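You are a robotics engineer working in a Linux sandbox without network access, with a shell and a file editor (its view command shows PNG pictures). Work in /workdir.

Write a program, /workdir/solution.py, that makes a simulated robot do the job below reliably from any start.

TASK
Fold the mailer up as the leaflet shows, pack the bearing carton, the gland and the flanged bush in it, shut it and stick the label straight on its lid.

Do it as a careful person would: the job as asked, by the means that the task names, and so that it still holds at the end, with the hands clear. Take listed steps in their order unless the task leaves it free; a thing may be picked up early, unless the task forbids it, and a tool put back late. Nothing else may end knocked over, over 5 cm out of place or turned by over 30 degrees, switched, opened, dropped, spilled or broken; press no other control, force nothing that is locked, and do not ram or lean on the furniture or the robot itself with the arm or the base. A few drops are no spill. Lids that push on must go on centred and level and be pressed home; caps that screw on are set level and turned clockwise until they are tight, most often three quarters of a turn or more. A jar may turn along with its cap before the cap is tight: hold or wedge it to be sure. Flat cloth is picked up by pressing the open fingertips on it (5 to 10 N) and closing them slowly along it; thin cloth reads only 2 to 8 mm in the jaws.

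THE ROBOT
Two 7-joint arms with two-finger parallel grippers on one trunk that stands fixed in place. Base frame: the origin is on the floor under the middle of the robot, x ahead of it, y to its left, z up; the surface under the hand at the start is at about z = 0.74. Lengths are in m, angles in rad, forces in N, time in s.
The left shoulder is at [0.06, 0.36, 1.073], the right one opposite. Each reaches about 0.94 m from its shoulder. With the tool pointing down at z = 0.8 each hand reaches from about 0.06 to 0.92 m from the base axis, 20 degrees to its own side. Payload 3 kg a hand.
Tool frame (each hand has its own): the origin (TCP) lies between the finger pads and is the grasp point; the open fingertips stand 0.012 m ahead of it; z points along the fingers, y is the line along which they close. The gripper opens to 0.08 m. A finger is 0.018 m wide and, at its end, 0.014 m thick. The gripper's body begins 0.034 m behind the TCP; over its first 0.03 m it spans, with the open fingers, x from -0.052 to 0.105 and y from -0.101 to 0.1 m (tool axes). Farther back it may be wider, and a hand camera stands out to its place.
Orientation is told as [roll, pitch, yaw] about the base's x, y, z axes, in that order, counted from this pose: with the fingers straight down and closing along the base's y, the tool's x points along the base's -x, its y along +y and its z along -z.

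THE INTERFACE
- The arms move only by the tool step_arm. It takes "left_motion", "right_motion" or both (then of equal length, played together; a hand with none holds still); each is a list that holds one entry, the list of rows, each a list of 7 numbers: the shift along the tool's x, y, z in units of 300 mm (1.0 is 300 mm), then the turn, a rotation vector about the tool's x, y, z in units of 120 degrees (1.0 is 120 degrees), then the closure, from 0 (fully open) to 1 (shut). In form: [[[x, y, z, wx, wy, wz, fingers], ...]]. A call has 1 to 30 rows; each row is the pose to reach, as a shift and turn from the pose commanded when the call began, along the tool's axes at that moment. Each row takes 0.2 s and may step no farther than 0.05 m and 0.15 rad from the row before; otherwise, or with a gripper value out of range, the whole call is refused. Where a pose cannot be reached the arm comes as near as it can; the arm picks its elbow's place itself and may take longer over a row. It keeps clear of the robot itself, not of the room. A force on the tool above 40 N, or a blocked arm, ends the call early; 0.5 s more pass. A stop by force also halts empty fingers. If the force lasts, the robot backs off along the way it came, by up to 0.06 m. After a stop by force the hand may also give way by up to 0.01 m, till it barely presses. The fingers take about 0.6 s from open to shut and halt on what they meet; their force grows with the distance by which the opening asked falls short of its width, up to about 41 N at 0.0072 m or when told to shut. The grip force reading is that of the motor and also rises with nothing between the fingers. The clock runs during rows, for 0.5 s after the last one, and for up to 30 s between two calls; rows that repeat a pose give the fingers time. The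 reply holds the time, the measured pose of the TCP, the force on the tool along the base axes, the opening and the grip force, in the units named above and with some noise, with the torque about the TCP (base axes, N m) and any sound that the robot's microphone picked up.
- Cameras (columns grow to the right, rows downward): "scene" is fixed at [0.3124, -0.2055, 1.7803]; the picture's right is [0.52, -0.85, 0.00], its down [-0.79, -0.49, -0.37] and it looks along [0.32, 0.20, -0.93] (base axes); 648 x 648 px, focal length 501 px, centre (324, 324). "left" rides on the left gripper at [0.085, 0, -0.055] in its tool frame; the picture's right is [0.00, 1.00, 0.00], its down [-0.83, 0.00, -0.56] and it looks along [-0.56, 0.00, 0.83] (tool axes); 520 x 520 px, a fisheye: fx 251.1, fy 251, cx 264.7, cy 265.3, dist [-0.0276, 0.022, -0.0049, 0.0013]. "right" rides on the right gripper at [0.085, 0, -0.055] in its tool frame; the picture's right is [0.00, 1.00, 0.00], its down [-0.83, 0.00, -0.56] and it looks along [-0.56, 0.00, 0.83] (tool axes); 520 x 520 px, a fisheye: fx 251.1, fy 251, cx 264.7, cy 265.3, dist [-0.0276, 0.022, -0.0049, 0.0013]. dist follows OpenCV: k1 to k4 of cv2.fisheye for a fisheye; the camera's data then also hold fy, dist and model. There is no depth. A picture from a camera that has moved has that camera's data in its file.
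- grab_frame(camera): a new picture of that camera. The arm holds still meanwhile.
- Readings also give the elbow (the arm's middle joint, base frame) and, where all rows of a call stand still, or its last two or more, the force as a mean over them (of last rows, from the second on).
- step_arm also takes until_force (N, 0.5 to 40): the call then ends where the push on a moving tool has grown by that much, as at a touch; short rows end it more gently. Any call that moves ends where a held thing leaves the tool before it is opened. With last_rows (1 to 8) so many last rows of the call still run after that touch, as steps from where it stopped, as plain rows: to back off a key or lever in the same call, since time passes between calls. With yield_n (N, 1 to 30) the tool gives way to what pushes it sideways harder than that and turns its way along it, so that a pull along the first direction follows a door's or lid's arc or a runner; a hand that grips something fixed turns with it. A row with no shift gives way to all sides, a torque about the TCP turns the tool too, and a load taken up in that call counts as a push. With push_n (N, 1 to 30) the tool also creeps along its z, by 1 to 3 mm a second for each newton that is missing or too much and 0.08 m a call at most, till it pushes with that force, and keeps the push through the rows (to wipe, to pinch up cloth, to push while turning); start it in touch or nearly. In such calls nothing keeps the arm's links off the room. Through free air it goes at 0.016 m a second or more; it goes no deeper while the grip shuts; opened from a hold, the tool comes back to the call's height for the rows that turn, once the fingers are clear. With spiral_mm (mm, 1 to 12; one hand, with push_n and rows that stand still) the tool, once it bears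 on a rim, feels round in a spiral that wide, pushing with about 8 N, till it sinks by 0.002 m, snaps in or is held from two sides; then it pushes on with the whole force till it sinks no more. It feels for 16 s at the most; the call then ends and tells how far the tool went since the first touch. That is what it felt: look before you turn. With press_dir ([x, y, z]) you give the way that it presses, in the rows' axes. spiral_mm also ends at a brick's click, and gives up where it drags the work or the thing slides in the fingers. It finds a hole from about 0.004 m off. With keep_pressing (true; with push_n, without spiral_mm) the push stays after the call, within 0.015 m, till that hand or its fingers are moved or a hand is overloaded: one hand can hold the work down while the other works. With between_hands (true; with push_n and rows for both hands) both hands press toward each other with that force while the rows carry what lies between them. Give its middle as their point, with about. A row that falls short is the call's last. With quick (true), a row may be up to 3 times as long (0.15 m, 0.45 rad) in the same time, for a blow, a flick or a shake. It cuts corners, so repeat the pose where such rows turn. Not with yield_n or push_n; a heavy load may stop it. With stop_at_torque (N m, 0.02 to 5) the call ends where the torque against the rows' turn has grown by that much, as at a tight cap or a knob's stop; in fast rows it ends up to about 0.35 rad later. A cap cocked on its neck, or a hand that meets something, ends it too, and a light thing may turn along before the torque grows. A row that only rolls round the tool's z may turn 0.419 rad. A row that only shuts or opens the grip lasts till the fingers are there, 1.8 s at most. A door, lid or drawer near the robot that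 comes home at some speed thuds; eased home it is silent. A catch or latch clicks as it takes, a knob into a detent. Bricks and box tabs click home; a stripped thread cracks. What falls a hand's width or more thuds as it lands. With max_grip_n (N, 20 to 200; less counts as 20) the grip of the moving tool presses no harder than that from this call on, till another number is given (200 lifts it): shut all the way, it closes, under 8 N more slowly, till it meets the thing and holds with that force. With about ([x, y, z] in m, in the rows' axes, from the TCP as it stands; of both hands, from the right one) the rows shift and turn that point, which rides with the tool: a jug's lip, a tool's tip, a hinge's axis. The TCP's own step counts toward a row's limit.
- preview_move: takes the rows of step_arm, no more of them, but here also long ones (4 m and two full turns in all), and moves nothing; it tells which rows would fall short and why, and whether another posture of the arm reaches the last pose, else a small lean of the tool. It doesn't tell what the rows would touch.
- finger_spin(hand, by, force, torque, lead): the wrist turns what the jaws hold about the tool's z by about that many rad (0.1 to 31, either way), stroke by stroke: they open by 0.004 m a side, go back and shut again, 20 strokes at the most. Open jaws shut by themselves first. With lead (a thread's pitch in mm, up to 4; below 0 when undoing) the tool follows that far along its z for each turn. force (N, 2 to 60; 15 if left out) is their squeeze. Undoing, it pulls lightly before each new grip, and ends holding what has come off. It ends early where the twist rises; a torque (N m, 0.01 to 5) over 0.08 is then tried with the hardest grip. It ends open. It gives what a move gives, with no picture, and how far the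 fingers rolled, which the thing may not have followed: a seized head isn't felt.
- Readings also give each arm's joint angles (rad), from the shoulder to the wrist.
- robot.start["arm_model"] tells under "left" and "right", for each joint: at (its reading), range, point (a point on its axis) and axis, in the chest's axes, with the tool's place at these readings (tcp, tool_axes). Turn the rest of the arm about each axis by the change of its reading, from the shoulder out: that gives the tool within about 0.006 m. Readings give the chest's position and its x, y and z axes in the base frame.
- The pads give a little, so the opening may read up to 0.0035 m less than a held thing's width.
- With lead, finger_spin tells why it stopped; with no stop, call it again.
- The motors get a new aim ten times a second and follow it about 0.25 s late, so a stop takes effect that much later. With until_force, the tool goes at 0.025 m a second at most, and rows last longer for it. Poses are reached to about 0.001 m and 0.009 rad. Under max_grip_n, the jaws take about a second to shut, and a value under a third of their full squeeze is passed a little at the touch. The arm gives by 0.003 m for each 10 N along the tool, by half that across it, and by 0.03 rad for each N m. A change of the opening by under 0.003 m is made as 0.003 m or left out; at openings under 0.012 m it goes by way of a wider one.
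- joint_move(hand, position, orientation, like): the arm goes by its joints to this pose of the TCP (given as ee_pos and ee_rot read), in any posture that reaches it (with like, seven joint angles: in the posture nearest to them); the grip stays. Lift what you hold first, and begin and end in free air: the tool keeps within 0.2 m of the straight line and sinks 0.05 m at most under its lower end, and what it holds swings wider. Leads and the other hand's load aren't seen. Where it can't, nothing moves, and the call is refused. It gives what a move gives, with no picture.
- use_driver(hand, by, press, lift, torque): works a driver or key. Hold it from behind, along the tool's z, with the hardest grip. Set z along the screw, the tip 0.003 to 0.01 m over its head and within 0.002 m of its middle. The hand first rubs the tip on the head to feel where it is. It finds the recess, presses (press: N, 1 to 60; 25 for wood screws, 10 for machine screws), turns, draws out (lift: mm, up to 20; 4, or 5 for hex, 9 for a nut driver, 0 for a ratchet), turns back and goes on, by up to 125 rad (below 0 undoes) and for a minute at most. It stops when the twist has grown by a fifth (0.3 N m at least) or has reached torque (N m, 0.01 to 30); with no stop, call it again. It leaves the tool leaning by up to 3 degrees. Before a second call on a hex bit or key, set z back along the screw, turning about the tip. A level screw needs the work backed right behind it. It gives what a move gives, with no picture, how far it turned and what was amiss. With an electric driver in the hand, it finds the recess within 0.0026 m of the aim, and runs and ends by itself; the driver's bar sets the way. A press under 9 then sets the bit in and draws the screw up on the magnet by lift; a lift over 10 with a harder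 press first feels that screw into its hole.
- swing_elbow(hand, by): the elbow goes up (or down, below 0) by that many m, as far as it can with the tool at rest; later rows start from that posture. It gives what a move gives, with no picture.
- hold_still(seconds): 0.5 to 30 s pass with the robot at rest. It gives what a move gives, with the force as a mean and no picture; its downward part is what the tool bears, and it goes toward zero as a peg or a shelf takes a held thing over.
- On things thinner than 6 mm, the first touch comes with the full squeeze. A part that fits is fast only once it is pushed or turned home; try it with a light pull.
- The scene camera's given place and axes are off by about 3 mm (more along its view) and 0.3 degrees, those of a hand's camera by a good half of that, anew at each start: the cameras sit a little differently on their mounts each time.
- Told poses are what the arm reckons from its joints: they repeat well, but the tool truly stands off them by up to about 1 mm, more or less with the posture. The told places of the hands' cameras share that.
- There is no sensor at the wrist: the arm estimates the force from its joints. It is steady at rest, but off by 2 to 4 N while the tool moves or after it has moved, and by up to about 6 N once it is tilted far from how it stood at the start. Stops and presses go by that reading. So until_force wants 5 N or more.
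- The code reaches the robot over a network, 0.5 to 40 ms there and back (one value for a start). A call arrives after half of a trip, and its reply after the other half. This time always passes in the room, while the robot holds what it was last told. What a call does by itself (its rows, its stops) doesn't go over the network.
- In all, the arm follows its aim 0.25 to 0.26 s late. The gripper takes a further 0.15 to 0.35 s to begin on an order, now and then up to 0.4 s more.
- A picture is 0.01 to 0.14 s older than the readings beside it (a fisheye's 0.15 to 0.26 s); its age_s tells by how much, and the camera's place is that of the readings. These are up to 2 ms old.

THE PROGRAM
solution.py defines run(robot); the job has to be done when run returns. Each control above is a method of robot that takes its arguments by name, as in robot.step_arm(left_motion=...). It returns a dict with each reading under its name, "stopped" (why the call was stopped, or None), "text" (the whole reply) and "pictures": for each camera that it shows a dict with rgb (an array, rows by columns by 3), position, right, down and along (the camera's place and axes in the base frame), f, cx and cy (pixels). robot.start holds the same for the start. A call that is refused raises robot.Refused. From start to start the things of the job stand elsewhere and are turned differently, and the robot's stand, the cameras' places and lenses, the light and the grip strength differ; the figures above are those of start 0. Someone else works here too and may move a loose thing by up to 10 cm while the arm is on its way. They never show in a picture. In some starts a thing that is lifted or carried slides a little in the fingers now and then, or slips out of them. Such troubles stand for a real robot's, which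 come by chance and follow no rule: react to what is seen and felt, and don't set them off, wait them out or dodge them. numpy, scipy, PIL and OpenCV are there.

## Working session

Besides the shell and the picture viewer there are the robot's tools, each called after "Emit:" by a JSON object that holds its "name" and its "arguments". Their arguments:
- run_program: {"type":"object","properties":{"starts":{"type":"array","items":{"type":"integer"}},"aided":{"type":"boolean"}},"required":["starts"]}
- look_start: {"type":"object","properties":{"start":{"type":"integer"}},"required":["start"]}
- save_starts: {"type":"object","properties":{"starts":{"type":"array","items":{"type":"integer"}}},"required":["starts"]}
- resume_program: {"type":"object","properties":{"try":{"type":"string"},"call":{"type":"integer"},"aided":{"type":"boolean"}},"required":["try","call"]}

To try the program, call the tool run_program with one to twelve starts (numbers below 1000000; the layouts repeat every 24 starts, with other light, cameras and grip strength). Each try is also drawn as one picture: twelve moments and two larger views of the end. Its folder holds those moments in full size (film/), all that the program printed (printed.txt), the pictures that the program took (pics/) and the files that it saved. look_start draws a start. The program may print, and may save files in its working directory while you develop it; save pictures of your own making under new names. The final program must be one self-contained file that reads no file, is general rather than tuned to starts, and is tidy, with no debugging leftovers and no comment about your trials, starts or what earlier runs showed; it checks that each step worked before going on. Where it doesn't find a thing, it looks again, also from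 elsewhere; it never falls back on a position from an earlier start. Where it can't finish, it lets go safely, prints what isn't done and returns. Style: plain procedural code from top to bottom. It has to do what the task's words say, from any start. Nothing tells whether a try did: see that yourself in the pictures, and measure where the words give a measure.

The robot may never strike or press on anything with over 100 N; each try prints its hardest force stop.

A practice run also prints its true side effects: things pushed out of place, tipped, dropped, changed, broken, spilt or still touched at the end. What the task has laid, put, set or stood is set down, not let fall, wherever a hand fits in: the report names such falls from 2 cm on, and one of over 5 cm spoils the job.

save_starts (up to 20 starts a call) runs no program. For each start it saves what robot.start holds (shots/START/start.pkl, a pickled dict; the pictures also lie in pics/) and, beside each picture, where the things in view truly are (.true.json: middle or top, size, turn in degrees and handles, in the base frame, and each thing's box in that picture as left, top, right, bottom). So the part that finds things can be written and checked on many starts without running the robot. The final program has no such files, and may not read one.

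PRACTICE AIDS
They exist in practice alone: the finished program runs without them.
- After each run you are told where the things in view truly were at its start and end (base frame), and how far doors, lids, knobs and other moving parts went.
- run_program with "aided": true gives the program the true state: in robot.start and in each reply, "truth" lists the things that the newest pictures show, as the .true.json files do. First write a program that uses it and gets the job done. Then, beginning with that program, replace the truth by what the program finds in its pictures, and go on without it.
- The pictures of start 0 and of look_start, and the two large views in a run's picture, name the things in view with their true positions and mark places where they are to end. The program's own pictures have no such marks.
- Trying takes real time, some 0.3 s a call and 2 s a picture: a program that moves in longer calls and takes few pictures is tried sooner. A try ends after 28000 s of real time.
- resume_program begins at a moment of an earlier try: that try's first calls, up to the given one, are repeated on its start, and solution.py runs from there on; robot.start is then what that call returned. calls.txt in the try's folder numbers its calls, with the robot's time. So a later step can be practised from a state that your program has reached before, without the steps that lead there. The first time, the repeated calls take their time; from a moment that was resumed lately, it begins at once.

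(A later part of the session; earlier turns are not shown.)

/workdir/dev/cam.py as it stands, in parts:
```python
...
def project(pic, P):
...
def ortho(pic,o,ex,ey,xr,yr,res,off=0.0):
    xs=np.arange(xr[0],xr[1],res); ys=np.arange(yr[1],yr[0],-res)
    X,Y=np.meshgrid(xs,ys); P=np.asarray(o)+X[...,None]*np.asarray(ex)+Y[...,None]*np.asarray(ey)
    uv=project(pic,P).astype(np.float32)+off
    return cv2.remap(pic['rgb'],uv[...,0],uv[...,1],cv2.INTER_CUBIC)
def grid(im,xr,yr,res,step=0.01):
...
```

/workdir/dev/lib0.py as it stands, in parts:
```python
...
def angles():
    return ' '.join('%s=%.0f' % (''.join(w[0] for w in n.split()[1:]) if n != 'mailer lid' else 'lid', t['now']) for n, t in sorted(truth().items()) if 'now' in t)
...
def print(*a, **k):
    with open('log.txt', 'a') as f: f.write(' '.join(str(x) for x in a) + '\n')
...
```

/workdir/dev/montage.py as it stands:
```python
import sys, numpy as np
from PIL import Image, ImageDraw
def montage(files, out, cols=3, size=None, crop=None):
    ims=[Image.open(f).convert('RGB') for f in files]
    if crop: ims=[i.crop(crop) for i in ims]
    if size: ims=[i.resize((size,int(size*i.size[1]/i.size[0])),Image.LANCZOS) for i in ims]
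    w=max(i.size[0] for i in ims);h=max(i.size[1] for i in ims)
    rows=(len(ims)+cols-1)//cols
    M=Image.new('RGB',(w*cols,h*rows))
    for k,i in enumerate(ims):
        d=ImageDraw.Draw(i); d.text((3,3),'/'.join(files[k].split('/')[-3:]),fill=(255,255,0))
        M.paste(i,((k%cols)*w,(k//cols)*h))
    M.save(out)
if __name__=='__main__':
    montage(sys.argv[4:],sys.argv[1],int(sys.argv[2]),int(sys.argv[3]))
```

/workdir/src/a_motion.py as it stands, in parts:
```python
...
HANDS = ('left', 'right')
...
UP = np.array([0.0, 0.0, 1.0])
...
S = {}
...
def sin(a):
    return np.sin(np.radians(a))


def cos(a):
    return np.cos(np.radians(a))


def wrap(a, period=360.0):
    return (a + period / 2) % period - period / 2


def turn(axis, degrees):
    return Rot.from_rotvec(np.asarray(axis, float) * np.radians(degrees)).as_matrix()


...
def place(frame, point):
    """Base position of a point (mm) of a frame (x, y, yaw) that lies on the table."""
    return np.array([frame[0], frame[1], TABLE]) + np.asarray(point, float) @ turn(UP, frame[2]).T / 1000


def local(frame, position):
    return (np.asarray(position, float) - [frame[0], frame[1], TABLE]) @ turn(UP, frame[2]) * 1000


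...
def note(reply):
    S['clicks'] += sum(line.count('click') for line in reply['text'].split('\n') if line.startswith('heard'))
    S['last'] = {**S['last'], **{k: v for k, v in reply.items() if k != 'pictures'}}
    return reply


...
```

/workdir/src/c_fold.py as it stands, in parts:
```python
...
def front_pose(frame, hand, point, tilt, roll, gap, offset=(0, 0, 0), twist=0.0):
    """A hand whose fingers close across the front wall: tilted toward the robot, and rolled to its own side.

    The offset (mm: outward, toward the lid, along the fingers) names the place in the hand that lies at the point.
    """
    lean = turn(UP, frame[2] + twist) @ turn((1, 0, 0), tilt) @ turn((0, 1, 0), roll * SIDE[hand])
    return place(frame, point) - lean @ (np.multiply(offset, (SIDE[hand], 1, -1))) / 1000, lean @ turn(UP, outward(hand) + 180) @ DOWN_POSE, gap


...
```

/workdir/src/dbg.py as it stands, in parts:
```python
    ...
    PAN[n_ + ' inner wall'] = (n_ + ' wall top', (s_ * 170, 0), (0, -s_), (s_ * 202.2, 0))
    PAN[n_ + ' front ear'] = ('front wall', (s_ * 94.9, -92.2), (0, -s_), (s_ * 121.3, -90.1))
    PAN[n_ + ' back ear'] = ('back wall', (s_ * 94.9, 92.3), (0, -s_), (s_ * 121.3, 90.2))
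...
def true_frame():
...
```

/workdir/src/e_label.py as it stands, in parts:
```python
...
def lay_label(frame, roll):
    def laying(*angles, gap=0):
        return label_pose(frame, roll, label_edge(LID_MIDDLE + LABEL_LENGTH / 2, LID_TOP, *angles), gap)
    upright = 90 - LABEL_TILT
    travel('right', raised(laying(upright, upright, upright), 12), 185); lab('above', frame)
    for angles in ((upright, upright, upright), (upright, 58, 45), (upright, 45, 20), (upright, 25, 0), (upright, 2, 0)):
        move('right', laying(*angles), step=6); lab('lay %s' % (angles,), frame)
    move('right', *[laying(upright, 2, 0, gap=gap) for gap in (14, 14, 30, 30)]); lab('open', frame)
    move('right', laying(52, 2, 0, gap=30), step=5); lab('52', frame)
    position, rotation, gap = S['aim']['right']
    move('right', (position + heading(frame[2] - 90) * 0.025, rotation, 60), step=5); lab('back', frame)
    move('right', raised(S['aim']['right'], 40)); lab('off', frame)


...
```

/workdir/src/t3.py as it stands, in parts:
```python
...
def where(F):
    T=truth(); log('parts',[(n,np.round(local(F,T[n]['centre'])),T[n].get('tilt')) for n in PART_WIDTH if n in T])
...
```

```bash
cd /workdir; python3 dev/montage.py dev/m.png 3 520 runs/088_start25/pics/002_scene.png runs/088_start25/pics/003_left.png runs/088_start25/pics/004_right.png runs/088_start25/pics/000_scene.png runs/088_start25/pics/007_left.png runs/088_start25/pics/008_right.png; python3 dev/montage.py dev/m2.png 3 520 runs/088_start33/pics/002_scene.png runs/088_start33/pics/003_left.png runs/088_start33/pics/004_right.png runs/088_start33/pics/000_scene.png runs/088_start33/pics/00[67]_left.png runs/088_start33/pics/00[78]_right.png; ls runs/088_start33/pics
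```

```text
000_left.json
000_left.png
000_right.json
000_right.png
000_scene.json
000_scene.png
002_scene.json
002_scene.png
003_left.json
003_left.png
004_right.json
004_right.png
006_left.json
006_left.png
007_right.json
007_right.png
```

View /workdir/dev/m.png

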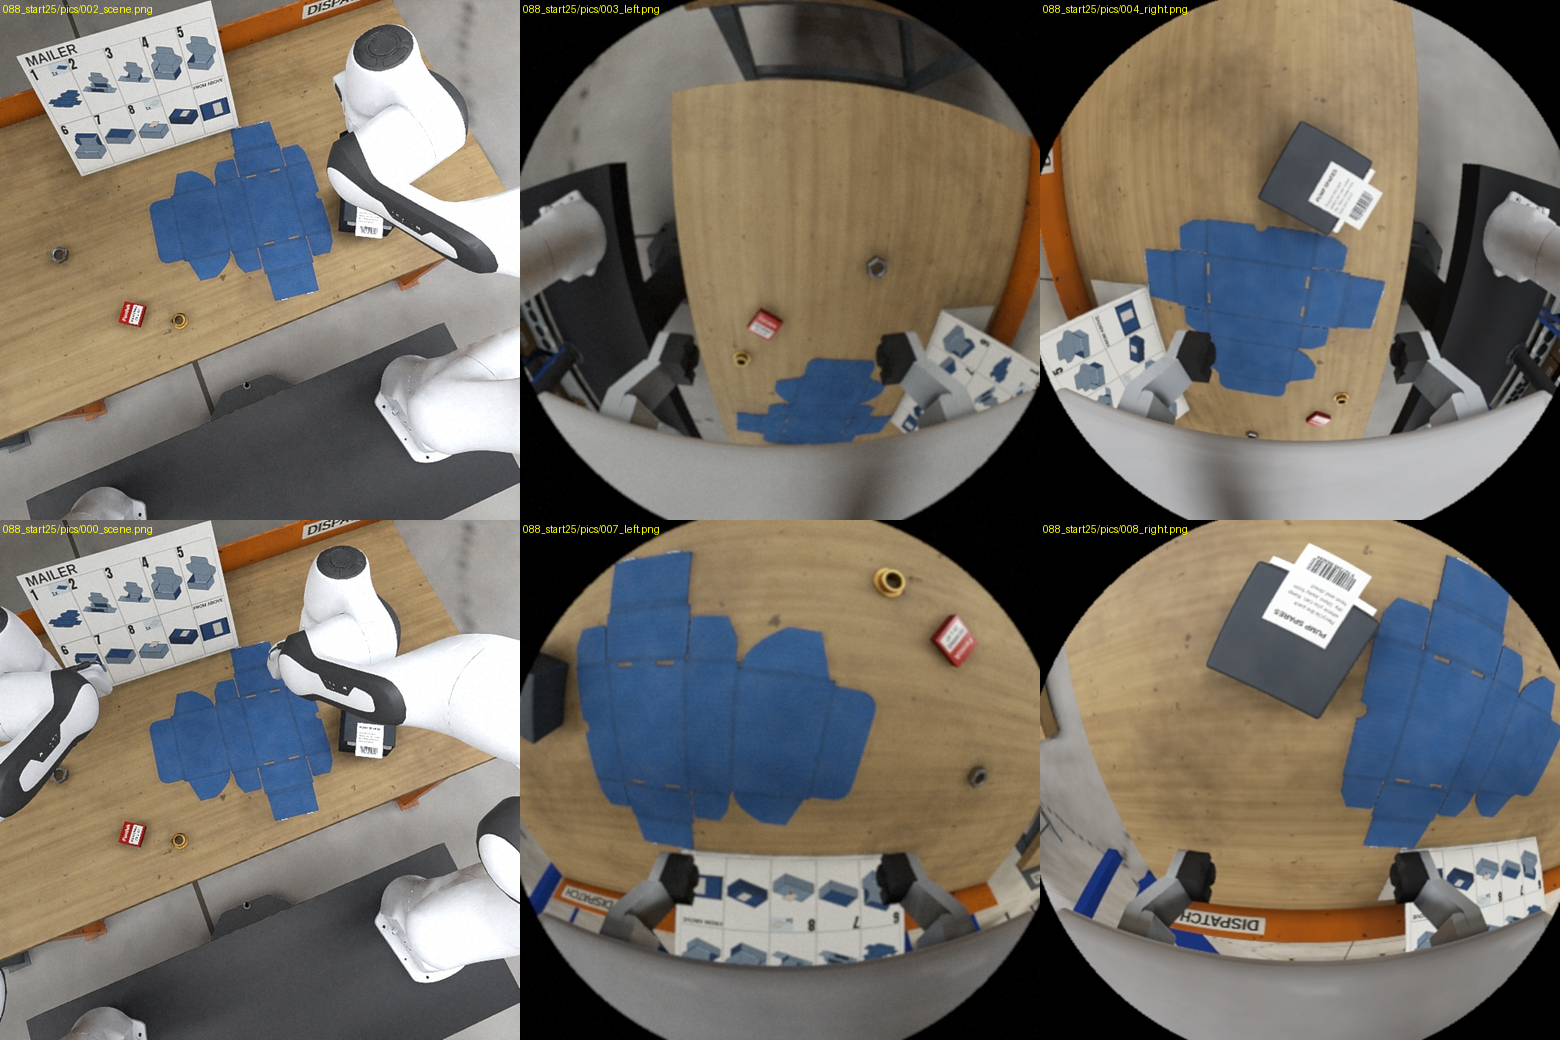

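View /workdir/dev/m2.png

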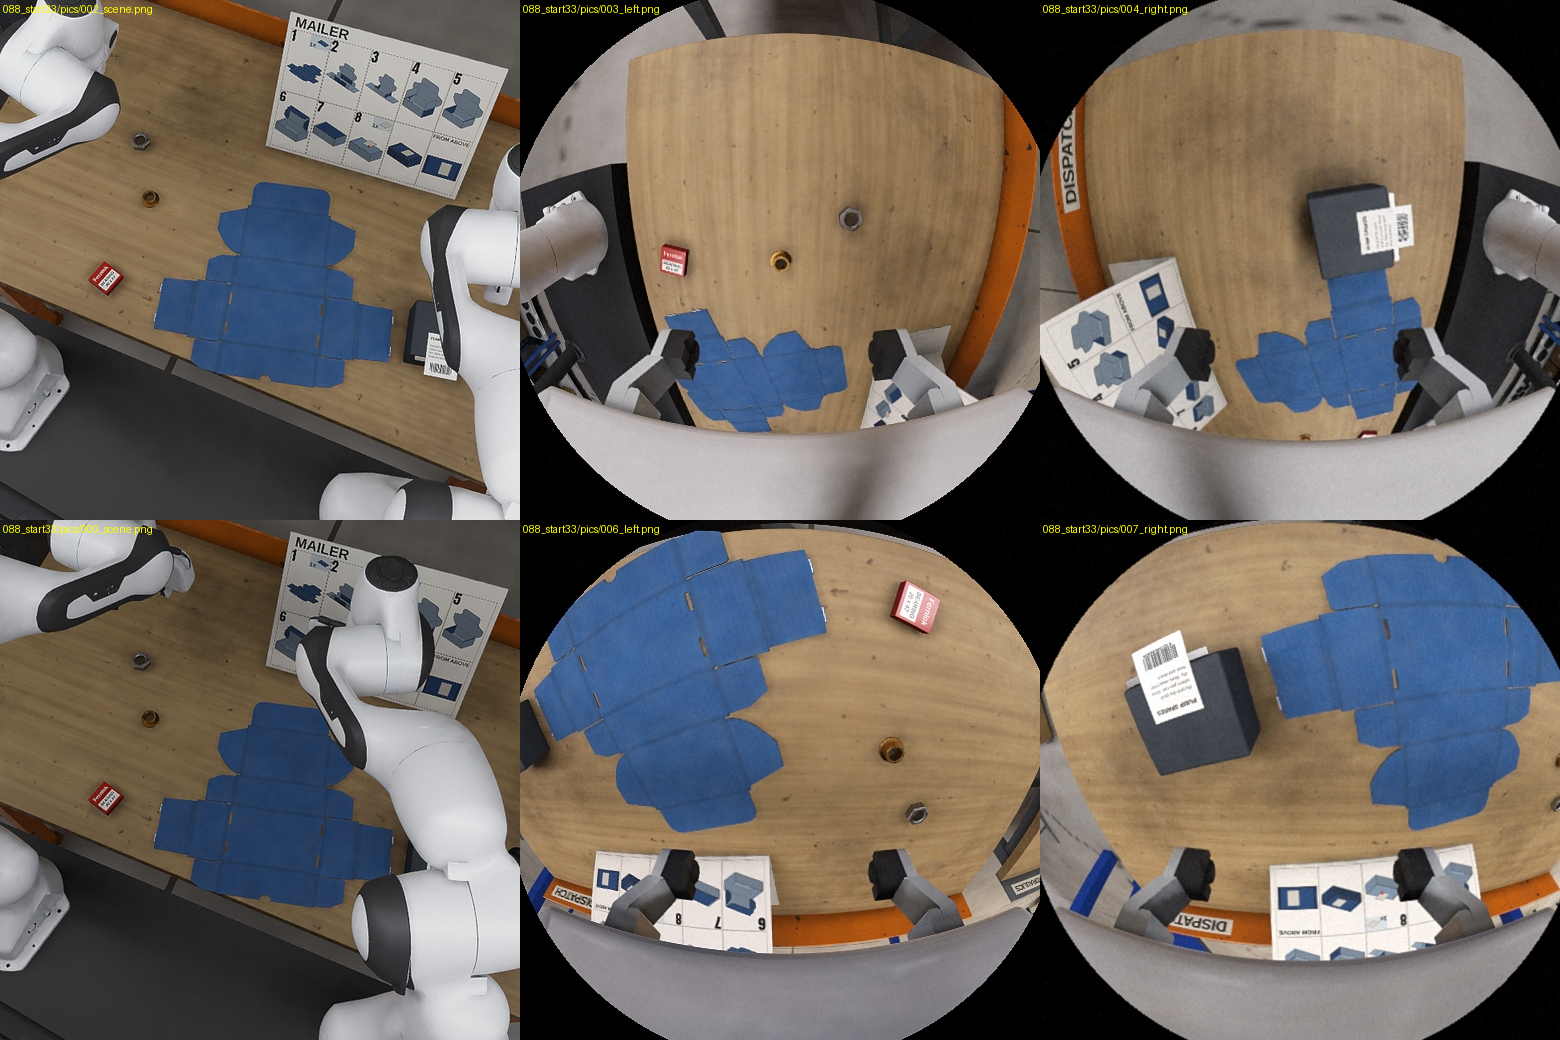

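```bash
cd /workdir; cat > dev/v0.py <<'E'
import sys,pickle,glob,json,numpy as np,cv2
sys.path.insert(0,'dev'); from cam import project
L=pickle.load(open('dev/layouts.pkl','rb')); print(type(L), L[0] if not isinstance(L,dict) else list(L.items())[0])
def rot(a): a=np.radians(a); return np.array([[np.cos(a),-np.sin(a),0],[np.sin(a),np.cos(a),0],[0,0,1]])
rows={}
for s in range(24):
    st=pickle.load(open('shots/%d/start.pkl'%s,'rb'))
    T={}
    for c in ('scene','left','right'):
        for t in json.load(open('shots/%d/pics/000_%s.true.json'%(s,c)))['things']: T[t['name']]=t
    for c in ('left','right'):
        p=st['pictures'][c]; im=p['rgb'].astype(float)
        def samp(P):
            uv=project(p,P); ok=(np.hypot(uv[:,0]-p['cx'],uv[:,1]-p['cy'])<240)&(uv[:,1]<320)&(uv[:,1]>2)&(uv[:,0]>2)&(uv[:,0]<517)
            if ok.sum()<8: return None
            u=uv[ok].round().astype(int); return np.median(im[u[:,1],u[:,0]],0)
        g=np.array([(x,y,0) for x in np.linspace(-1,1,7) for y in np.linspace(-1,1,7)])
        m=T.get('mailer')
        if m: rows.setdefault('blue',[]).append(samp(m['centre']+(g*[.08,.15,0]+[0,.05,0])@rot(m['yaw']).T))
        rows.setdefault('wood',[]).append(samp(np.array([.6,.45 if c=='left' else -.6,.74])+g*.1))
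        m=T.get('label')
        if m:
            rows.setdefault('label',[]).append(samp(m['centre']+(g*[.027,.037,0])@rot(m['yaw']).T))
            rows.setdefault('feeder',[]).append(samp(m['centre']+(g*[.05,.022,0]+[0,.07,0])@rot(m['yaw']).T))
        rows.setdefault('palm',[]).append(np.median(im[470:500,200:300].reshape(-1,3),0))
for k,v in rows.items():
    v=np.array([x for x in v if x is not None]); ch=(v[:,2]-v[:,0])/(v[:,2]+v[:,0]); gr=(v[:,1]-v[:,0])/(v[:,1]+v[:,0])
    q=lambda a:np.round(np.percentile(a,[0,10,50,90,100]),2)
    print(k,len(v),'chroma',q(ch),'g-r',q(gr),'mean',q(v.mean(1)))
E
python3 dev/v0.py
```

```text
<class 'dict'> (0, {'mailer': {'name': 'mailer', 'centre': [0.538, -0.005, 0.741], 'size': [0.196, 0.118, 0.003], 'yaw': -115.0, 'tilt': 0, 'foot_top_z': [0.74, 0.743], 'box': [252, 326, 348, 429]}, 'bearing carton': {'name': 'bearing carton', 'centre': [0.711, 0.175, 0.748], 'size': [0.05, 0.05, 0.017], 'yaw': 6.0, 'tilt': 0, 'foot_top_z': [0.74, 0.757], 'box': [259, 260, 289, 289]}, 'mailer inside': {'name': 'mailer inside', 'top': [0.542, -0.007, 0.743], 'size': [0.152, 0.091], 'yaw': -115.0}, 'gland': {'name': 'gland', 'centre': [0.427, 0.275, 0.748], 'size': [0.036, 0.042, 0.016], 'yaw': -87.0, 'tilt': 0, 'foot_top_z': [0.74, 0.756], 'box': [153, 343, 174, 361]}, 'flanged bush': {'name': 'flanged bush', 'centre': [0.621, 0.316, 0.749], 'size': [0.038, 0.038, 0.018], 'yaw': 151.0, 'tilt': 0, 'foot_top_z': [0.74, 0.758], 'box': [194, 269, 211, 285]}, 'label': {'name': 'label', 'centre': [0.665, -0.417, 0.815], 'size': [0.06, 0.08, 0.0], 'yaw': -54.0, 'tilt': 0, 'foot_top_z': [0.815, 0.816], 'box': [493, 397, 532, 441]}, 'mailer right lid wing': {'name': 'mailer right lid wing', 'centre': [0.657, -0.183, 0.741], 'handles': [[0.657, -0.209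, 0.741]], 'moves': 'turns', 'axis': [-0.91, 0.42, 0.0], 'pivot': [0.665, -0.16, 0.741], 'now': 0.0, 'shut_open': [90.0, 0.0]}, 'mailer right back ear': {'name': 'mailer right back ear', 'centre': [0.569, -0.153, 0.741], 'handles': [[0.557, -0.17, 0.741]], 'moves': 'turns', 'axis': [-0.91, 0.42, 0.0], 'pivot': [0.582, -0.13, 0.741], 'now': 0.0, 'shut_open': [90.0, 0.0]}, 'label feeder': {'name': 'label feeder', 'centre': [0.7, -0.392, 0.777], 'size': [0.12, 0.118, 0.075], 'yaw': -54.0, 'tilt': 0, 'foot_top_z': [0.74, 0.815], 'box': [468, 367, 542, 431]}, 'mailer lid': {'name': 'mailer lid', 'centre': [0.703, -0.082, 0.741], 'moves': 'turns', 'axis': [-0.42, -0.91, 0.0], 'pivot': [0.651, -0.057, 0.741], 'now': -0.0, 'shut_open': [90.0, 0.0], 'box': [325, 290, 377, 343]}, 'mailer right wall top': {'name': 'mailer right wall top', 'centre': [0.468, -0.157, 0.741], 'moves': 'turns', 'axis': [-0.91, 0.42, 0.0], 'pivot': [0.47, -0.153, 0.741], 'now': 0.0, 'shut_open': [90.0, 0.0], 'box': [320, 437, 346, 458]}, 'mailer right outer wall': {'name': 'mailer right outer wall', 'centre': [0.483, -0.124, 0.741], 'moves': 'turns', 'axis': [-0.91, 0.42, 0.0], 'pivot': [0.497, -0.094, 0.741], 'now': -0.0, 'shut_open': [90.0, 0.0], 'box': [301, 398, 348, 457]}, 'mailer right inner wall': {'name': 'mailer right inner wall', 'centre': [0.453, -0.189, 0.741], 'handles': [[0.443, -0.211, 0.741]], 'moves': 'turns', 'axis': [-0.91, 0.42, 0.0], 'pivot': [0.467, -0.159, 0.741], 'now': 0.0, 'shut_open': [90.0, 0.0], 'box': [322, 442, 348, 484]}, 'mailer back wall': {'name': 'mailer back wall', 'centre': [0.622, -0.044, 0.741], 'moves': 'turns', 'axis': [-0.42, -0.91, 0.0], 'pivot': [0.592, -0.03, 0.741], 'now': -0.0, 'shut_open': [90.0, 0.0], 'box': [299, 312, 348, 397]}, 'mailer tuck flap': {'name':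 'mailer tuck flap', 'centre': [0.781, -0.118, 0.741], 'handles': [[0.8, -0.127, 0.741]], 'moves': 'turns', 'axis': [-0.42, -0.91, 0.0], 'pivot': [0.755, -0.106, 0.741], 'now': -0.0, 'shut_open': [90.0, 0.0], 'box': [368, 282, 402, 304]}, 'mailer left inner wall': {'name': 'mailer left inner wall', 'centre': [0.624, 0.178, 0.741], 'handles': [[0.634, 0.2, 0.741]], 'moves': 'turns', 'axis': [0.91, -0.42, 0.0], 'pivot': [0.61, 0.149, 0.741], 'now': 0.0, 'shut_open': [90.0, 0.0], 'box': [225, 283, 280, 328]}})
blue 46 chroma [0.29 0.34 0.37 0.41 0.45] g-r [0.16 0.18 0.21 0.24 0.26] mean [ 77.67  84.75  97.42 109.33 126.17]
wood 48 chroma [-0.36 -0.34 -0.29 -0.23 -0.2 ] g-r [-0.15 -0.13 -0.11 -0.08 -0.06] mean [103.33 113.78 131.83 146.53 176.67]
label 21 chroma [-0.06 -0.05 -0.03 -0.    0.03] g-r [-0.03 -0.02 -0.01  0.    0.03] mean [206.33 218.33 240.33 254.   254.67]
feeder 22 chroma [-0.04 -0.02  0.03  0.07  0.12] g-r [-0.03  0.    0.02  0.04  0.08] mean [56.17 58.33 67.5  86.6  95.67]
palm 48 chroma [-0.14 -0.1  -0.06 -0.01  0.03] g-r [-0.06 -0.05 -0.02  0.    0.02] mean [104.67 119.9  140.17 163.1  181.33]
```

```bash
cd /workdir; cat > dev/v1.py <<'E'
import sys,pickle,numpy as np,cv2
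sys.path.insert(0,'dev'); from cam import *
from PIL import Image
pic,last=pickle.load(open('runs/088_start33/b_left.pkl','rb'))
T={t['name']:t for t in last['truth']}
ims=[]
for run,f in (('088_start33','b_left'),('088_start25','b_left')):
    pic,last=pickle.load(open('runs/%s/%s.pkl'%(run,f),'rb')); T={t['name']:t for t in last['truth']}
    m=T['mailer']; a=np.radians(m['yaw']); ex=np.array([np.cos(a),np.sin(a),0]); ey=np.array([-np.sin(a),np.cos(a),0])
    o=np.array([*m['centre'][:2],.743]); xr=(-.25,.02) if run.endswith('33') else (-.02,.25); yr=(-.14,.31)
    ims.append(grid(ortho(pic,o,ex,ey,xr,yr,.0004),xr,yr,.0004))
Image.fromarray(np.hstack(ims)).save('dev/m.png')
E
python3 dev/v1.py
```

```text
(no output)
```

View /workdir/dev/m.png

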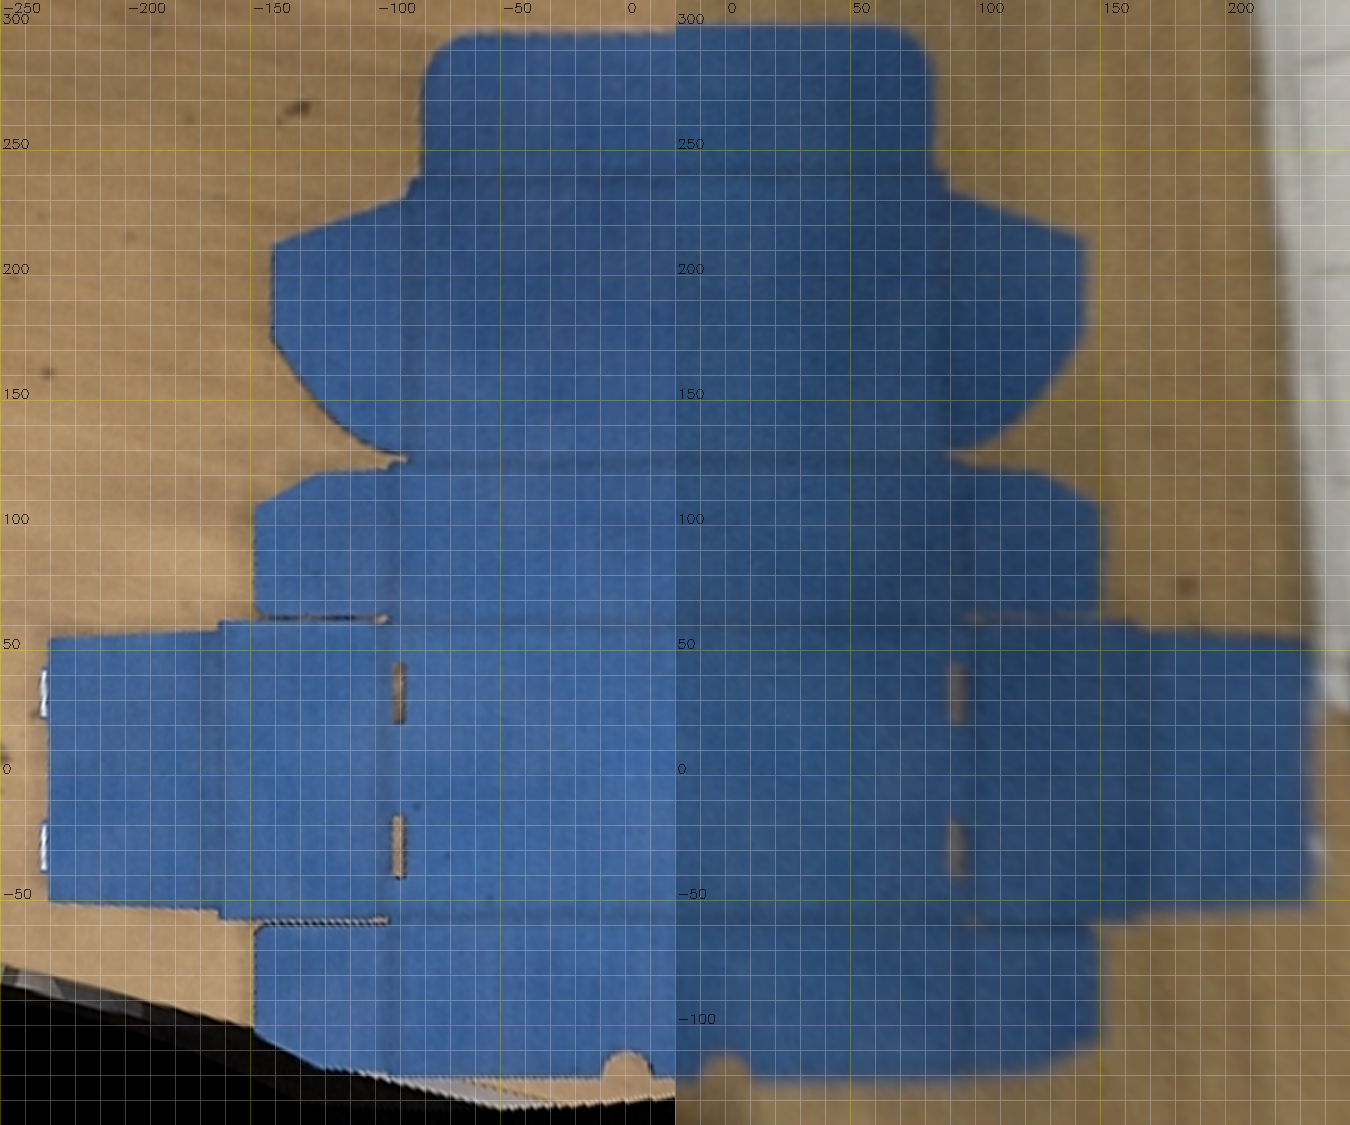

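```bash
cd /workdir; cat > src/a_see.py <<'E'


# ---------------------------------------------------------------- seeing

MOUNT_SPREAD = np.array([1.8, 1.8, 2.2, 0.2, 0.2, 0.2])     # mm and degrees that a camera may sit off its told place
WINDOW = np.ones((7, 7), np.uint8)


def sorted_picture(hand, picture):
    """The picture with its pixels sorted by colour. The table's wood sets the white balance."""
    red, green, blue = cv2.split(cv2.GaussianBlur(picture['rgb'].astype(np.float32), (0, 0), 0.7))
    rows, columns = np.indices(red.shape) - np.array([picture['cy'], picture['cx']])[:, None, None]
    usable = (np.hypot(rows, columns) < 268) & (rows < 160 - 0.0012 * columns ** 2)
    tint, flush = (blue - red) / (blue + red + 12), (red - green) / (red + green + 12)
    light = (red + green + blue) / 3
    table = usable & (tint < min(-0.12, np.percentile(tint[usable], 4)) + 0.1)
    tint, flush, light = tint - np.median(tint[table]) - 0.28, flush - np.median(flush[table]) + 0.1, light / np.median(light[table])
    grey = usable & (np.abs(tint) < 0.15)
    return dict(picture, hand=hand, tint=tint, flush=flush, light=light, blueness=blue - red, usable=usable,
                blue=usable & (tint > 0.22), wood=usable & (np.abs(tint + 0.29) < 0.12) & (flush < 0.2),
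                white=grey & (light > 1.25), dark=grey & (light < 0.85))


def take_pictures(*hands):
    note(S['robot'].hold_still(seconds=0.5))
    return [sorted_picture(hand, note(S['robot'].grab_frame(camera=hand))['pictures'][hand]) for hand in hands]


def project(picture, positions, mount=None):
    """The pixels of positions in a fisheye picture."""
    mount = S['mount'][picture['hand']] if mount is None else mount
    axes = np.array([picture['right'], picture['down'], picture['along']])
    seen = ((positions - picture['position']) @ axes.T - mount[:3] / 1000) @ turn(mount[3:], 1)
    aside = np.hypot(seen[..., 0], seen[..., 1]) + 1e-9
    angle = np.minimum(np.arctan2(aside, seen[..., 2]), 1.6)
    bent = angle * np.polyval([*picture['dist'][::-1], 1], angle ** 2)
    return seen[..., :2] * (bent / aside)[..., None] * (picture['f'], picture['fy']) + (picture['cx'], picture['cy'])


def sample(image, pixels):
    """An image's values at a two-dimensional array of pixels."""
    return cv2.remap(image.astype(np.float32), pixels.astype(np.float32), None, cv2.INTER_LINEAR)


def covered(picture, faces):
    mask = np.zeros(picture['tint'].shape, np.uint8)
    for face in faces:
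        cv2.fillPoly(mask, [np.round(face * 8).astype(np.int32)], 1, shift=3)
    return mask


def edge_image(signal, inside, outside):
    """An image that falls through zero where the inside colour gives way to the outside one."""
    near = cv2.dilate(inside.astype(np.uint8), WINDOW) & cv2.dilate(outside.astype(np.uint8), WINDOW)
    return np.where(near, signal - (cv2.dilate(signal, WINDOW) + cv2.erode(signal, WINDOW)) / 2, np.nan)


def edge_offsets(picture, edges, faces, reach):
    """For the points round some faces: the way out, and how many pixels that way the edge is seen (inf where it is not)."""
    points = np.vstack(faces)
    tangents = np.vstack([(np.roll(face, -1, 0) - np.roll(face, 1, 0)) * np.copysign(1, cv2.contourArea(face.astype(np.float32), True))
                          for face in faces])
    normals = tangents[:, ::-1] * (1, -1) / (np.linalg.norm(tangents, axis=1, keepdims=True) + 1e-9)
    steps = np.arange(-reach, reach + 0.1, 0.5)
    profile = sample(edges, points[:, None] + steps[:, None] * normals[:, None])
    on_rim = sample(covered(picture, faces), points[:, None] + np.array([[2.5], [5]]) * normals[:, None]).max(axis=1) < 0.3
    falling = (profile[:, :-1] > 0) & (profile[:, 1:] < 0) & on_rim[:, None]
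    crossings = np.where(falling, steps[:-1] + 0.5 * profile[:, :-1] / np.maximum(-np.diff(profile), 1e-9), np.inf)
    return normals, crossings[np.arange(len(points)), np.abs(crossings).argmin(axis=1)]


def fit_edges(pictures, edge_images, draw, guess, spread):
    """The values, near the guess, for which the faces that `draw` gives for each picture end at that picture's edges."""
    def points(change):
        return np.vstack([np.vstack(faces) for faces in draw(guess + change * spread)])
    change = np.zeros(len(guess))
    for reach in (14, 10, 7, 5, 4, 3, 3):
        found = [edge_offsets(*entry, reach) for entry in zip(pictures, edge_images, draw(guess + change * spread))]
        normals, offsets = (np.concatenate(part) for part in zip(*found))
        seen, now = np.isfinite(offsets), points(change)
        slopes = np.column_stack([((points(change + step) - now) * normals).sum(axis=1)[seen] * 100 for step in np.eye(len(guess)) / 100])
        weights = 0.4 / (1 + (4 * offsets[seen] / reach) ** 2)
        change += np.linalg.solve(slopes.T * weights @ slopes + np.eye(len(guess)), slopes.T * weights @ offsets[seen] - change)
    return guess + change * spread


def best_frame(pictures, marks, around, reach, turns):
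    """The frame, within `reach` m and `turns` degrees of another, at which the marks (points, colour) best show their colours."""
    step = np.array([0.024, 0.024, 10])
    span = np.ceil([reach, reach, turns] / step)
    for _ in range(3):
        xs, ys, yaws = (middle + size * np.arange(-count, count + 1) for middle, size, count in zip(around, step, span))
        shifts = np.array([(x, y, 0) for x in xs for y in ys])
        votes = np.array([sum(sample(picture[colour] * 1.0 - picture['wood'], project(picture, shifts[:, None] + place((0, 0, yaw), points))).sum(axis=1)
                              for picture in pictures for points, colour in marks) for yaw in yaws])
        yaw, shift = np.unravel_index(votes.argmax(), votes.shape)
        around, step, span = (*shifts[shift, :2], yaws[yaw]), step / 3, (3, 3, 3)
    return around


# ---------------------------------------------------------------- seeing the mailer

MID = 1.5           # mm, half the card's thickness
# Each panel of the flat blank: the panel that it hangs on, and its corners (mm), counter-clockwise from its crease.
MIDDLE_PANELS = {
    'floor': (None, [(-98.3, -59), (98.3, -59), (98.3, 59), (-98.3, 59)]),
    'front wall': ('floor', [(95, -59), (-95, -59), (-95, -123.5), (-11, -123.5), (-7, -114), (7, -114), (11, -123.5), (95, -123.5)]),
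    'back wall': ('floor', [(-95, 59), (95, 59), (95, 124.1), (-95, 124.1)]),
    'lid': ('back wall', [(-87, 124.1), (87, 124.1), (87, 238.7), (-87, 238.7)]),
    'tuck': ('lid', [(-82.5, 238.7), (82.5, 238.7), (82.5, 279), (77, 291.5), (64, 297), (-64, 297), (-77, 291.5), (-82.5, 279)])}
SIDE_PANELS = {
    'front ear': ('front wall', [(94.9, -61), (94.9, -120), (125, -120), (149.5, -106), (149.5, -61)]),
    'back ear': ('back wall', [(94.9, 120), (94.9, 61), (149.5, 61), (149.5, 106), (125, 120)]),
    'outer wall': ('floor', [(98.3, 59.5), (98.3, -59.5), (163.3, -59.5), (163.3, 59.5)]),
    'wall top': ('outer wall', [(163.3, 55.5), (163.3, -55.5), (170, -55.5), (170, 55.5)]),
    'inner wall': ('wall top', [(170, 55.5), (170, -55.5), (232.5, -52.5), (232.5, 52.5)]),
    'wing': ('lid', [(87, 232), (87, 127), (105, 133), (120, 146), (142, 175), (142, 211.5)])}


def dense(polygon, spacing):
    corners = np.asarray(polygon, float)
    rim = np.vstack([np.linspace(a, b, max(1, int(np.ceil(np.linalg.norm(b - a) / spacing))), endpoint=False)
                     for a, b in zip(corners, np.roll(corners, -1, axis=0))])
    return np.column_stack([rim, np.zeros(len(rim))])


def all_panels():
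    """For each panel: the one that it hangs on, a point of its crease, the crease's direction and the panel's rim."""
    outlines = dict(MIDDLE_PANELS)
    for hand in HANDS:
        for name, (parent, corners) in SIDE_PANELS.items():
            own = corners if hand == 'right' else [(-x, y) for x, y in corners[1::-1] + corners[:1:-1]]
            outlines[hand + ' ' + name] = (parent if parent in MIDDLE_PANELS else hand + ' ' + parent, own)
    rims = {name: (parent, dense(corners, 6) + UP * MID) for name, (parent, corners) in outlines.items()}
    return {name: (parent, rim[0], (rim[1] - rim[0]) / np.linalg.norm(rim[1] - rim[0]), rim) for name, (parent, rim) in rims.items()}


PANELS = all_panels()


def folded(angles):
    """Each panel's rim and normal in the mailer's frame, for the angles of the creases that are not flat."""
    poses = {None: (np.eye(3), np.zeros(3))}
    for name, (parent, pivot, axis, _) in PANELS.items():
        rotation, shift = poses[parent]
        fold = turn(axis, angles[name]) if name in angles else np.eye(3)
        poses[name] = (rotation @ fold, shift + rotation @ (pivot - fold @ pivot))
    return [(rim @ poses[name][0].T + poses[name][1], poses[name][0][:, 2]) for name, (*_, rim) in PANELS.items()]


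def mailer_faces(picture, frame, angles, mount=None):
    """The panels' faces that are turned to the camera, in pixels."""
    eye = local(frame, picture['position'])
    faces = [rim + normal * MID * np.clip((eye - rim[0]) @ normal / 10, -1, 1) for rim, normal in folded(angles)]
    return np.split(project(picture, place(frame, np.vstack(faces)), mount), np.cumsum([len(face) for face in faces[:-1]]))


def card_edges(pictures):
    return [edge_image(picture['blueness'], picture['blue'], picture['wood']) for picture in pictures]


def search_mailer(pictures, angles, around, reach, turns):
    points = np.vstack([(rim + share * (rim.mean(axis=0) - rim))[::7] for rim, _ in folded(angles) for share in (0.08, 0.55)])
    return best_frame(pictures, [(points, 'blue')], around, reach, turns)


def fit_mailer(pictures, frame, angles):
    """The mailer's frame and the angles of its folded creases."""
    def draw(values):
        return [mailer_faces(picture, values[:3], dict(zip(angles, values[3:]))) for picture in pictures]
    values = fit_edges(pictures, card_edges(pictures), draw, np.array([*frame, *angles.values()], float), np.array([0.01, 0.01, 4] + [4] * len(angles)))
    return tuple(values[:3]), dict(zip(angles, values[3:]))


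def fit_cameras(pictures, frame):
    """Finds how the hands' cameras really sit, from views of the flat blank. Returns its frame."""
    def draw(values):
        return [mailer_faces(picture, values[:3], {}, values[3:].reshape(2, 6)[HANDS.index(picture['hand'])]) for picture in pictures]
    values = fit_edges(pictures, card_edges(pictures), draw, np.r_[frame, np.zeros(12)], np.r_[0.01, 0.01, 4, MOUNT_SPREAD, MOUNT_SPREAD])
    S['mount'] = dict(zip(HANDS, values[3:].reshape(2, 6)))
    return tuple(values[:3])


def misfit(pictures, frame, angles):
    """The share of the mailer's picture in which the table shows instead, or card where the table should."""
    wrong = right = 0
    for picture in pictures:
        mask = covered(picture, mailer_faces(picture, frame, angles))
        flat = covered(picture, mailer_faces(picture, frame, {}))
        wrong += (picture['wood'] & (cv2.erode(mask, WINDOW) > 0)).sum() + (picture['blue'] & (flat > cv2.dilate(mask, WINDOW))).sum()
        right += (picture['blue'] & (mask > 0)).sum()
    return (wrong + 30) / (wrong + right + 30)
E
cat > dev/vl.py <<'E'
import sys,pickle,glob,json,time,numpy as np,cv2
from PIL import Image
def load(*files):
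    g={}; exec(''.join(open('/workdir/src/%s.py'%f).read() for f in files),g); return g
G=load('a_motion','a_see','dbg'); globals().update({k:v for k,v in G.items() if k[0]!='_' and k not in('run',)})
def reset(): S['mount']={h:np.zeros(6) for h in HANDS}
def getpic(path,hand=None):
    pic,last=pickle.load(open(path,'rb')); S['last']=last
    return sorted_picture(hand or ('left' if 'left' in path else 'right'),pic)
def overlay(p,faces=(),classes=False,k=1):
    im=p['rgb'].copy()
    if classes:
        for n,c in (('blue',(0,0,255)),('wood',(0,160,0)),('white',(255,0,255)),('dark',(255,255,0))): im[p[n]]=(im[p[n]]*.5+np.array(c)*.5)
    im=cv2.resize(im,None,fx=k,fy=k,interpolation=cv2.INTER_CUBIC)
    for f in faces: cv2.polylines(im,[np.round(((f+.5)*k-.5)*8).astype(np.int32)],True,(255,0,0),1,cv2.LINE_AA,3)
    return im
def sheet(ims,cols,out='/workdir/dev/m.png'):
    ims=list(ims)+[np.zeros_like(ims[0])]*(-len(ims)%cols)
    Image.fromarray(np.vstack([np.hstack(ims[i:i+cols]) for i in range(0,len(ims),cols)])).save(out)
def err(F,T): return np.round([*local(T,[*F[:2],0])[:2],wrap(F[2]-T[2])],2)
E
cat > dev/v2.py <<'E'
exec(open('/workdir/dev/vl.py').read())
ims=[]
for run in ('088_start25','088_start33'):
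    reset(); P=[getpic('runs/%s/%s.pkl'%(run,f)) for f in ('a_left','a_right','b_left','b_right')]
    T=true_frame()
    t=time.time(); F=search_mailer(P[:2],{},(.5,-.08,0),.2,180); print('search',err(F,T),time.time()-t)
    for p in P:
        t=time.time(); F1,_=fit_mailer([p],F,{}); print(err(F1,T),round(misfit([p],F1,{}),4),round(time.time()-t,2))
    t=time.time(); F=fit_cameras(P,F); print('cal',err(F,T),time.time()-t,{h:np.round(m,2) for h,m in S['mount'].items()})
    for p in P:
        F1,_=fit_mailer([p],F,{}); print(err(F1,T),round(misfit([p],F1,{}),4))
    ims+=[overlay(p,mailer_faces(p,F,{}),True) for p in P[:3]]
sheet(ims,3)
E
python3 dev/v2.py
```

```text
search [2.45 4.23 0.24] 1.0048551559448242
[ 2.45  0.11 -0.17] 0.0053 0.05
[ 1.27  2.63 -0.28] 0.0012 0.04
[ 0.2   2.01 -0.06] 0.0006 0.03
[ 0.79 -0.79  0.02] 0.0008 0.04
cal [-0.17  0.86 -0.17] 0.2973904609680176 {'left': array([-1.4 , -0.98,  1.54, -0.02, -0.05,  0.08]), 'right': array([ 2.66,  0.02,  1.44,  0.17, -0.1 ,  0.02])}
[-0.48  1.52 -0.23] 0.0053
[-0.39  0.82 -0.27] 0.0012
[-0.02  0.92 -0.15] 0.0006
[-0.03  0.73 -0.09] 0.0008
search [-4.53  6.57 -0.87] 0.6885020732879639
[-4.53  6.57 -0.87] 0.0022 0.03
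[ 2.07  2.32 -0.29] 0.002 0.03
[ 1.02  1.19 -0.23] 0.0006 0.04
[ 0.67 -3.17  0.03] 0.0006 0.03
cal [ 0.09  1.25 -0.12] 0.3016242980957031 {'left': array([ 0.51, -0.1 , -1.49, -0.05,  0.14, -0.01]), 'right': array([ 1.79,  2.08,  3.62, -0.06, -0.  ,  0.05])}
[ 0.09  1.25 -0.12] 0.0022
[-0.19  1.52 -0.32] 0.002
[ 0.08  1.25 -0.15] 0.0006
[0.13 1.04 0.02] 0.0006
```

View /workdir/dev/m.png

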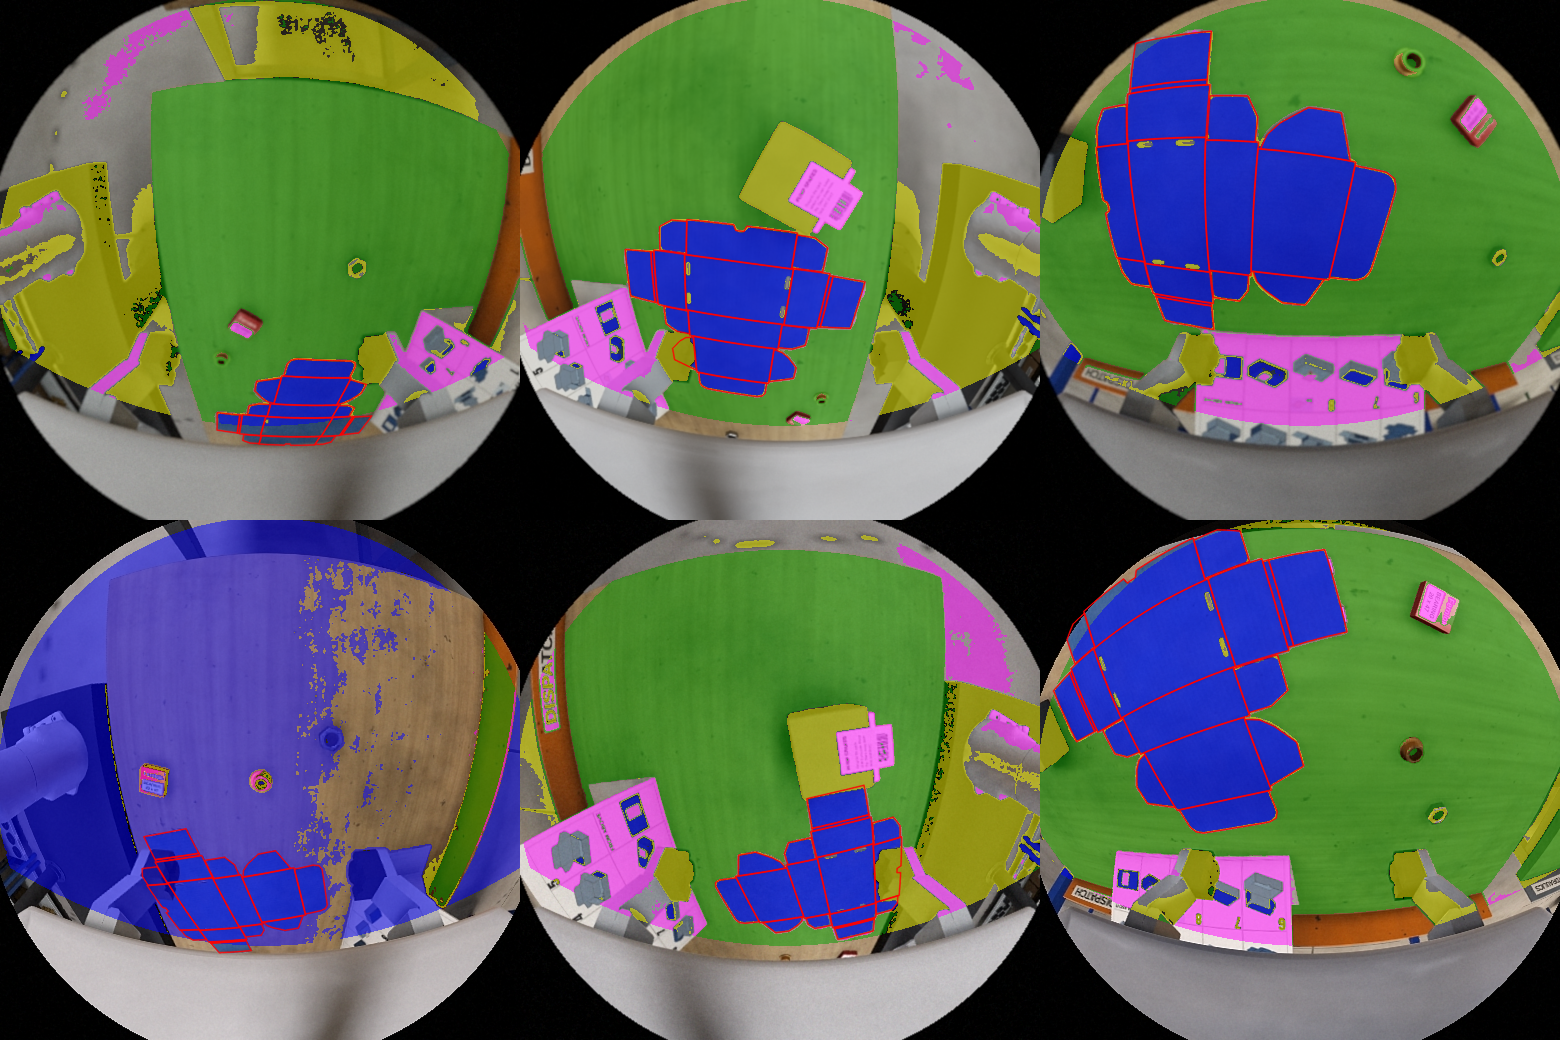

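```bash
cd /workdir; python3 - <<'E'
s=open('src/a_see.py').read()
s=s.replace("table = usable & (tint < min(-0.12, np.percentile(tint[usable], 4)) + 0.1)","table = usable & (tint < -0.15) & (tint > -0.42) & (flush < 0.2) & (light > 50)")
s=s.replace("usable = (np.hypot(rows, columns) < 268) & (rows < 160 - 0.0012 * columns ** 2)","usable = (np.hypot(rows, columns) < 272) & (rows < 168 - 0.0011 * columns ** 2)")
open('src/a_see.py','w').write(s)
E
cat >> dev/vl.py <<'E'
def shot(s,c):
    st_=pickle.load(open('/workdir/shots/%d/start.pkl'%s,'rb')); T={}
    for k in ('scene','left','right'):
        for t in json.load(open('/workdir/shots/%d/pics/000_%s.true.json'%(s,k)))['things']: T[t['name']]=t
    S['last']={'truth':list(T.values())}
    return sorted_picture(c,st_['pictures'][c]),T
def crop(p,c,half,res,img=None):
    g=np.arange(-half,half,res)/1000; X,Y=np.meshgrid(g,-g); P=np.stack([X+c[0],Y+c[1],0*X+c[2]],-1)
    return sample(p['rgb'] if img is None else img,project(p,P))
E
cat > dev/v3.py <<'E'
exec(open('/workdir/dev/vl.py').read())
reset(); rows={n:[] for n in ('flanged bush','gland','bearing carton')}
for s in range(24):
    p,T=shot(s,'left')
    for n in rows:
        if n in T:
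            c=np.array(T[n]['centre']); d=c-p['position']; uv=project(p,c)
            if uv[1]<330: rows[n].append((np.hypot(*d[:2]),s,p,c))
ims=[]
for n in rows:
    R=sorted(rows[n],key=lambda r:r[0])[:12]
    a=[crop(p,c,40,.62).astype(np.uint8) for _,s,p,c in R]
    b=[np.clip(np.dstack([128+600*(crop(p,c,40,.62,p['flush'])-.1),128+200*(crop(p,c,40,.62,p['light'])-1),128+400*(crop(p,c,40,.62,p['tint'])+.28)]),0,255).astype(np.uint8) for _,s,p,c in R]
    pad=[np.zeros_like(a[0])]*(12-len(a)); ims+=a+pad+b+pad
sheet(ims,12)
E
python3 dev/v3.py
```

```text
(no output)
```

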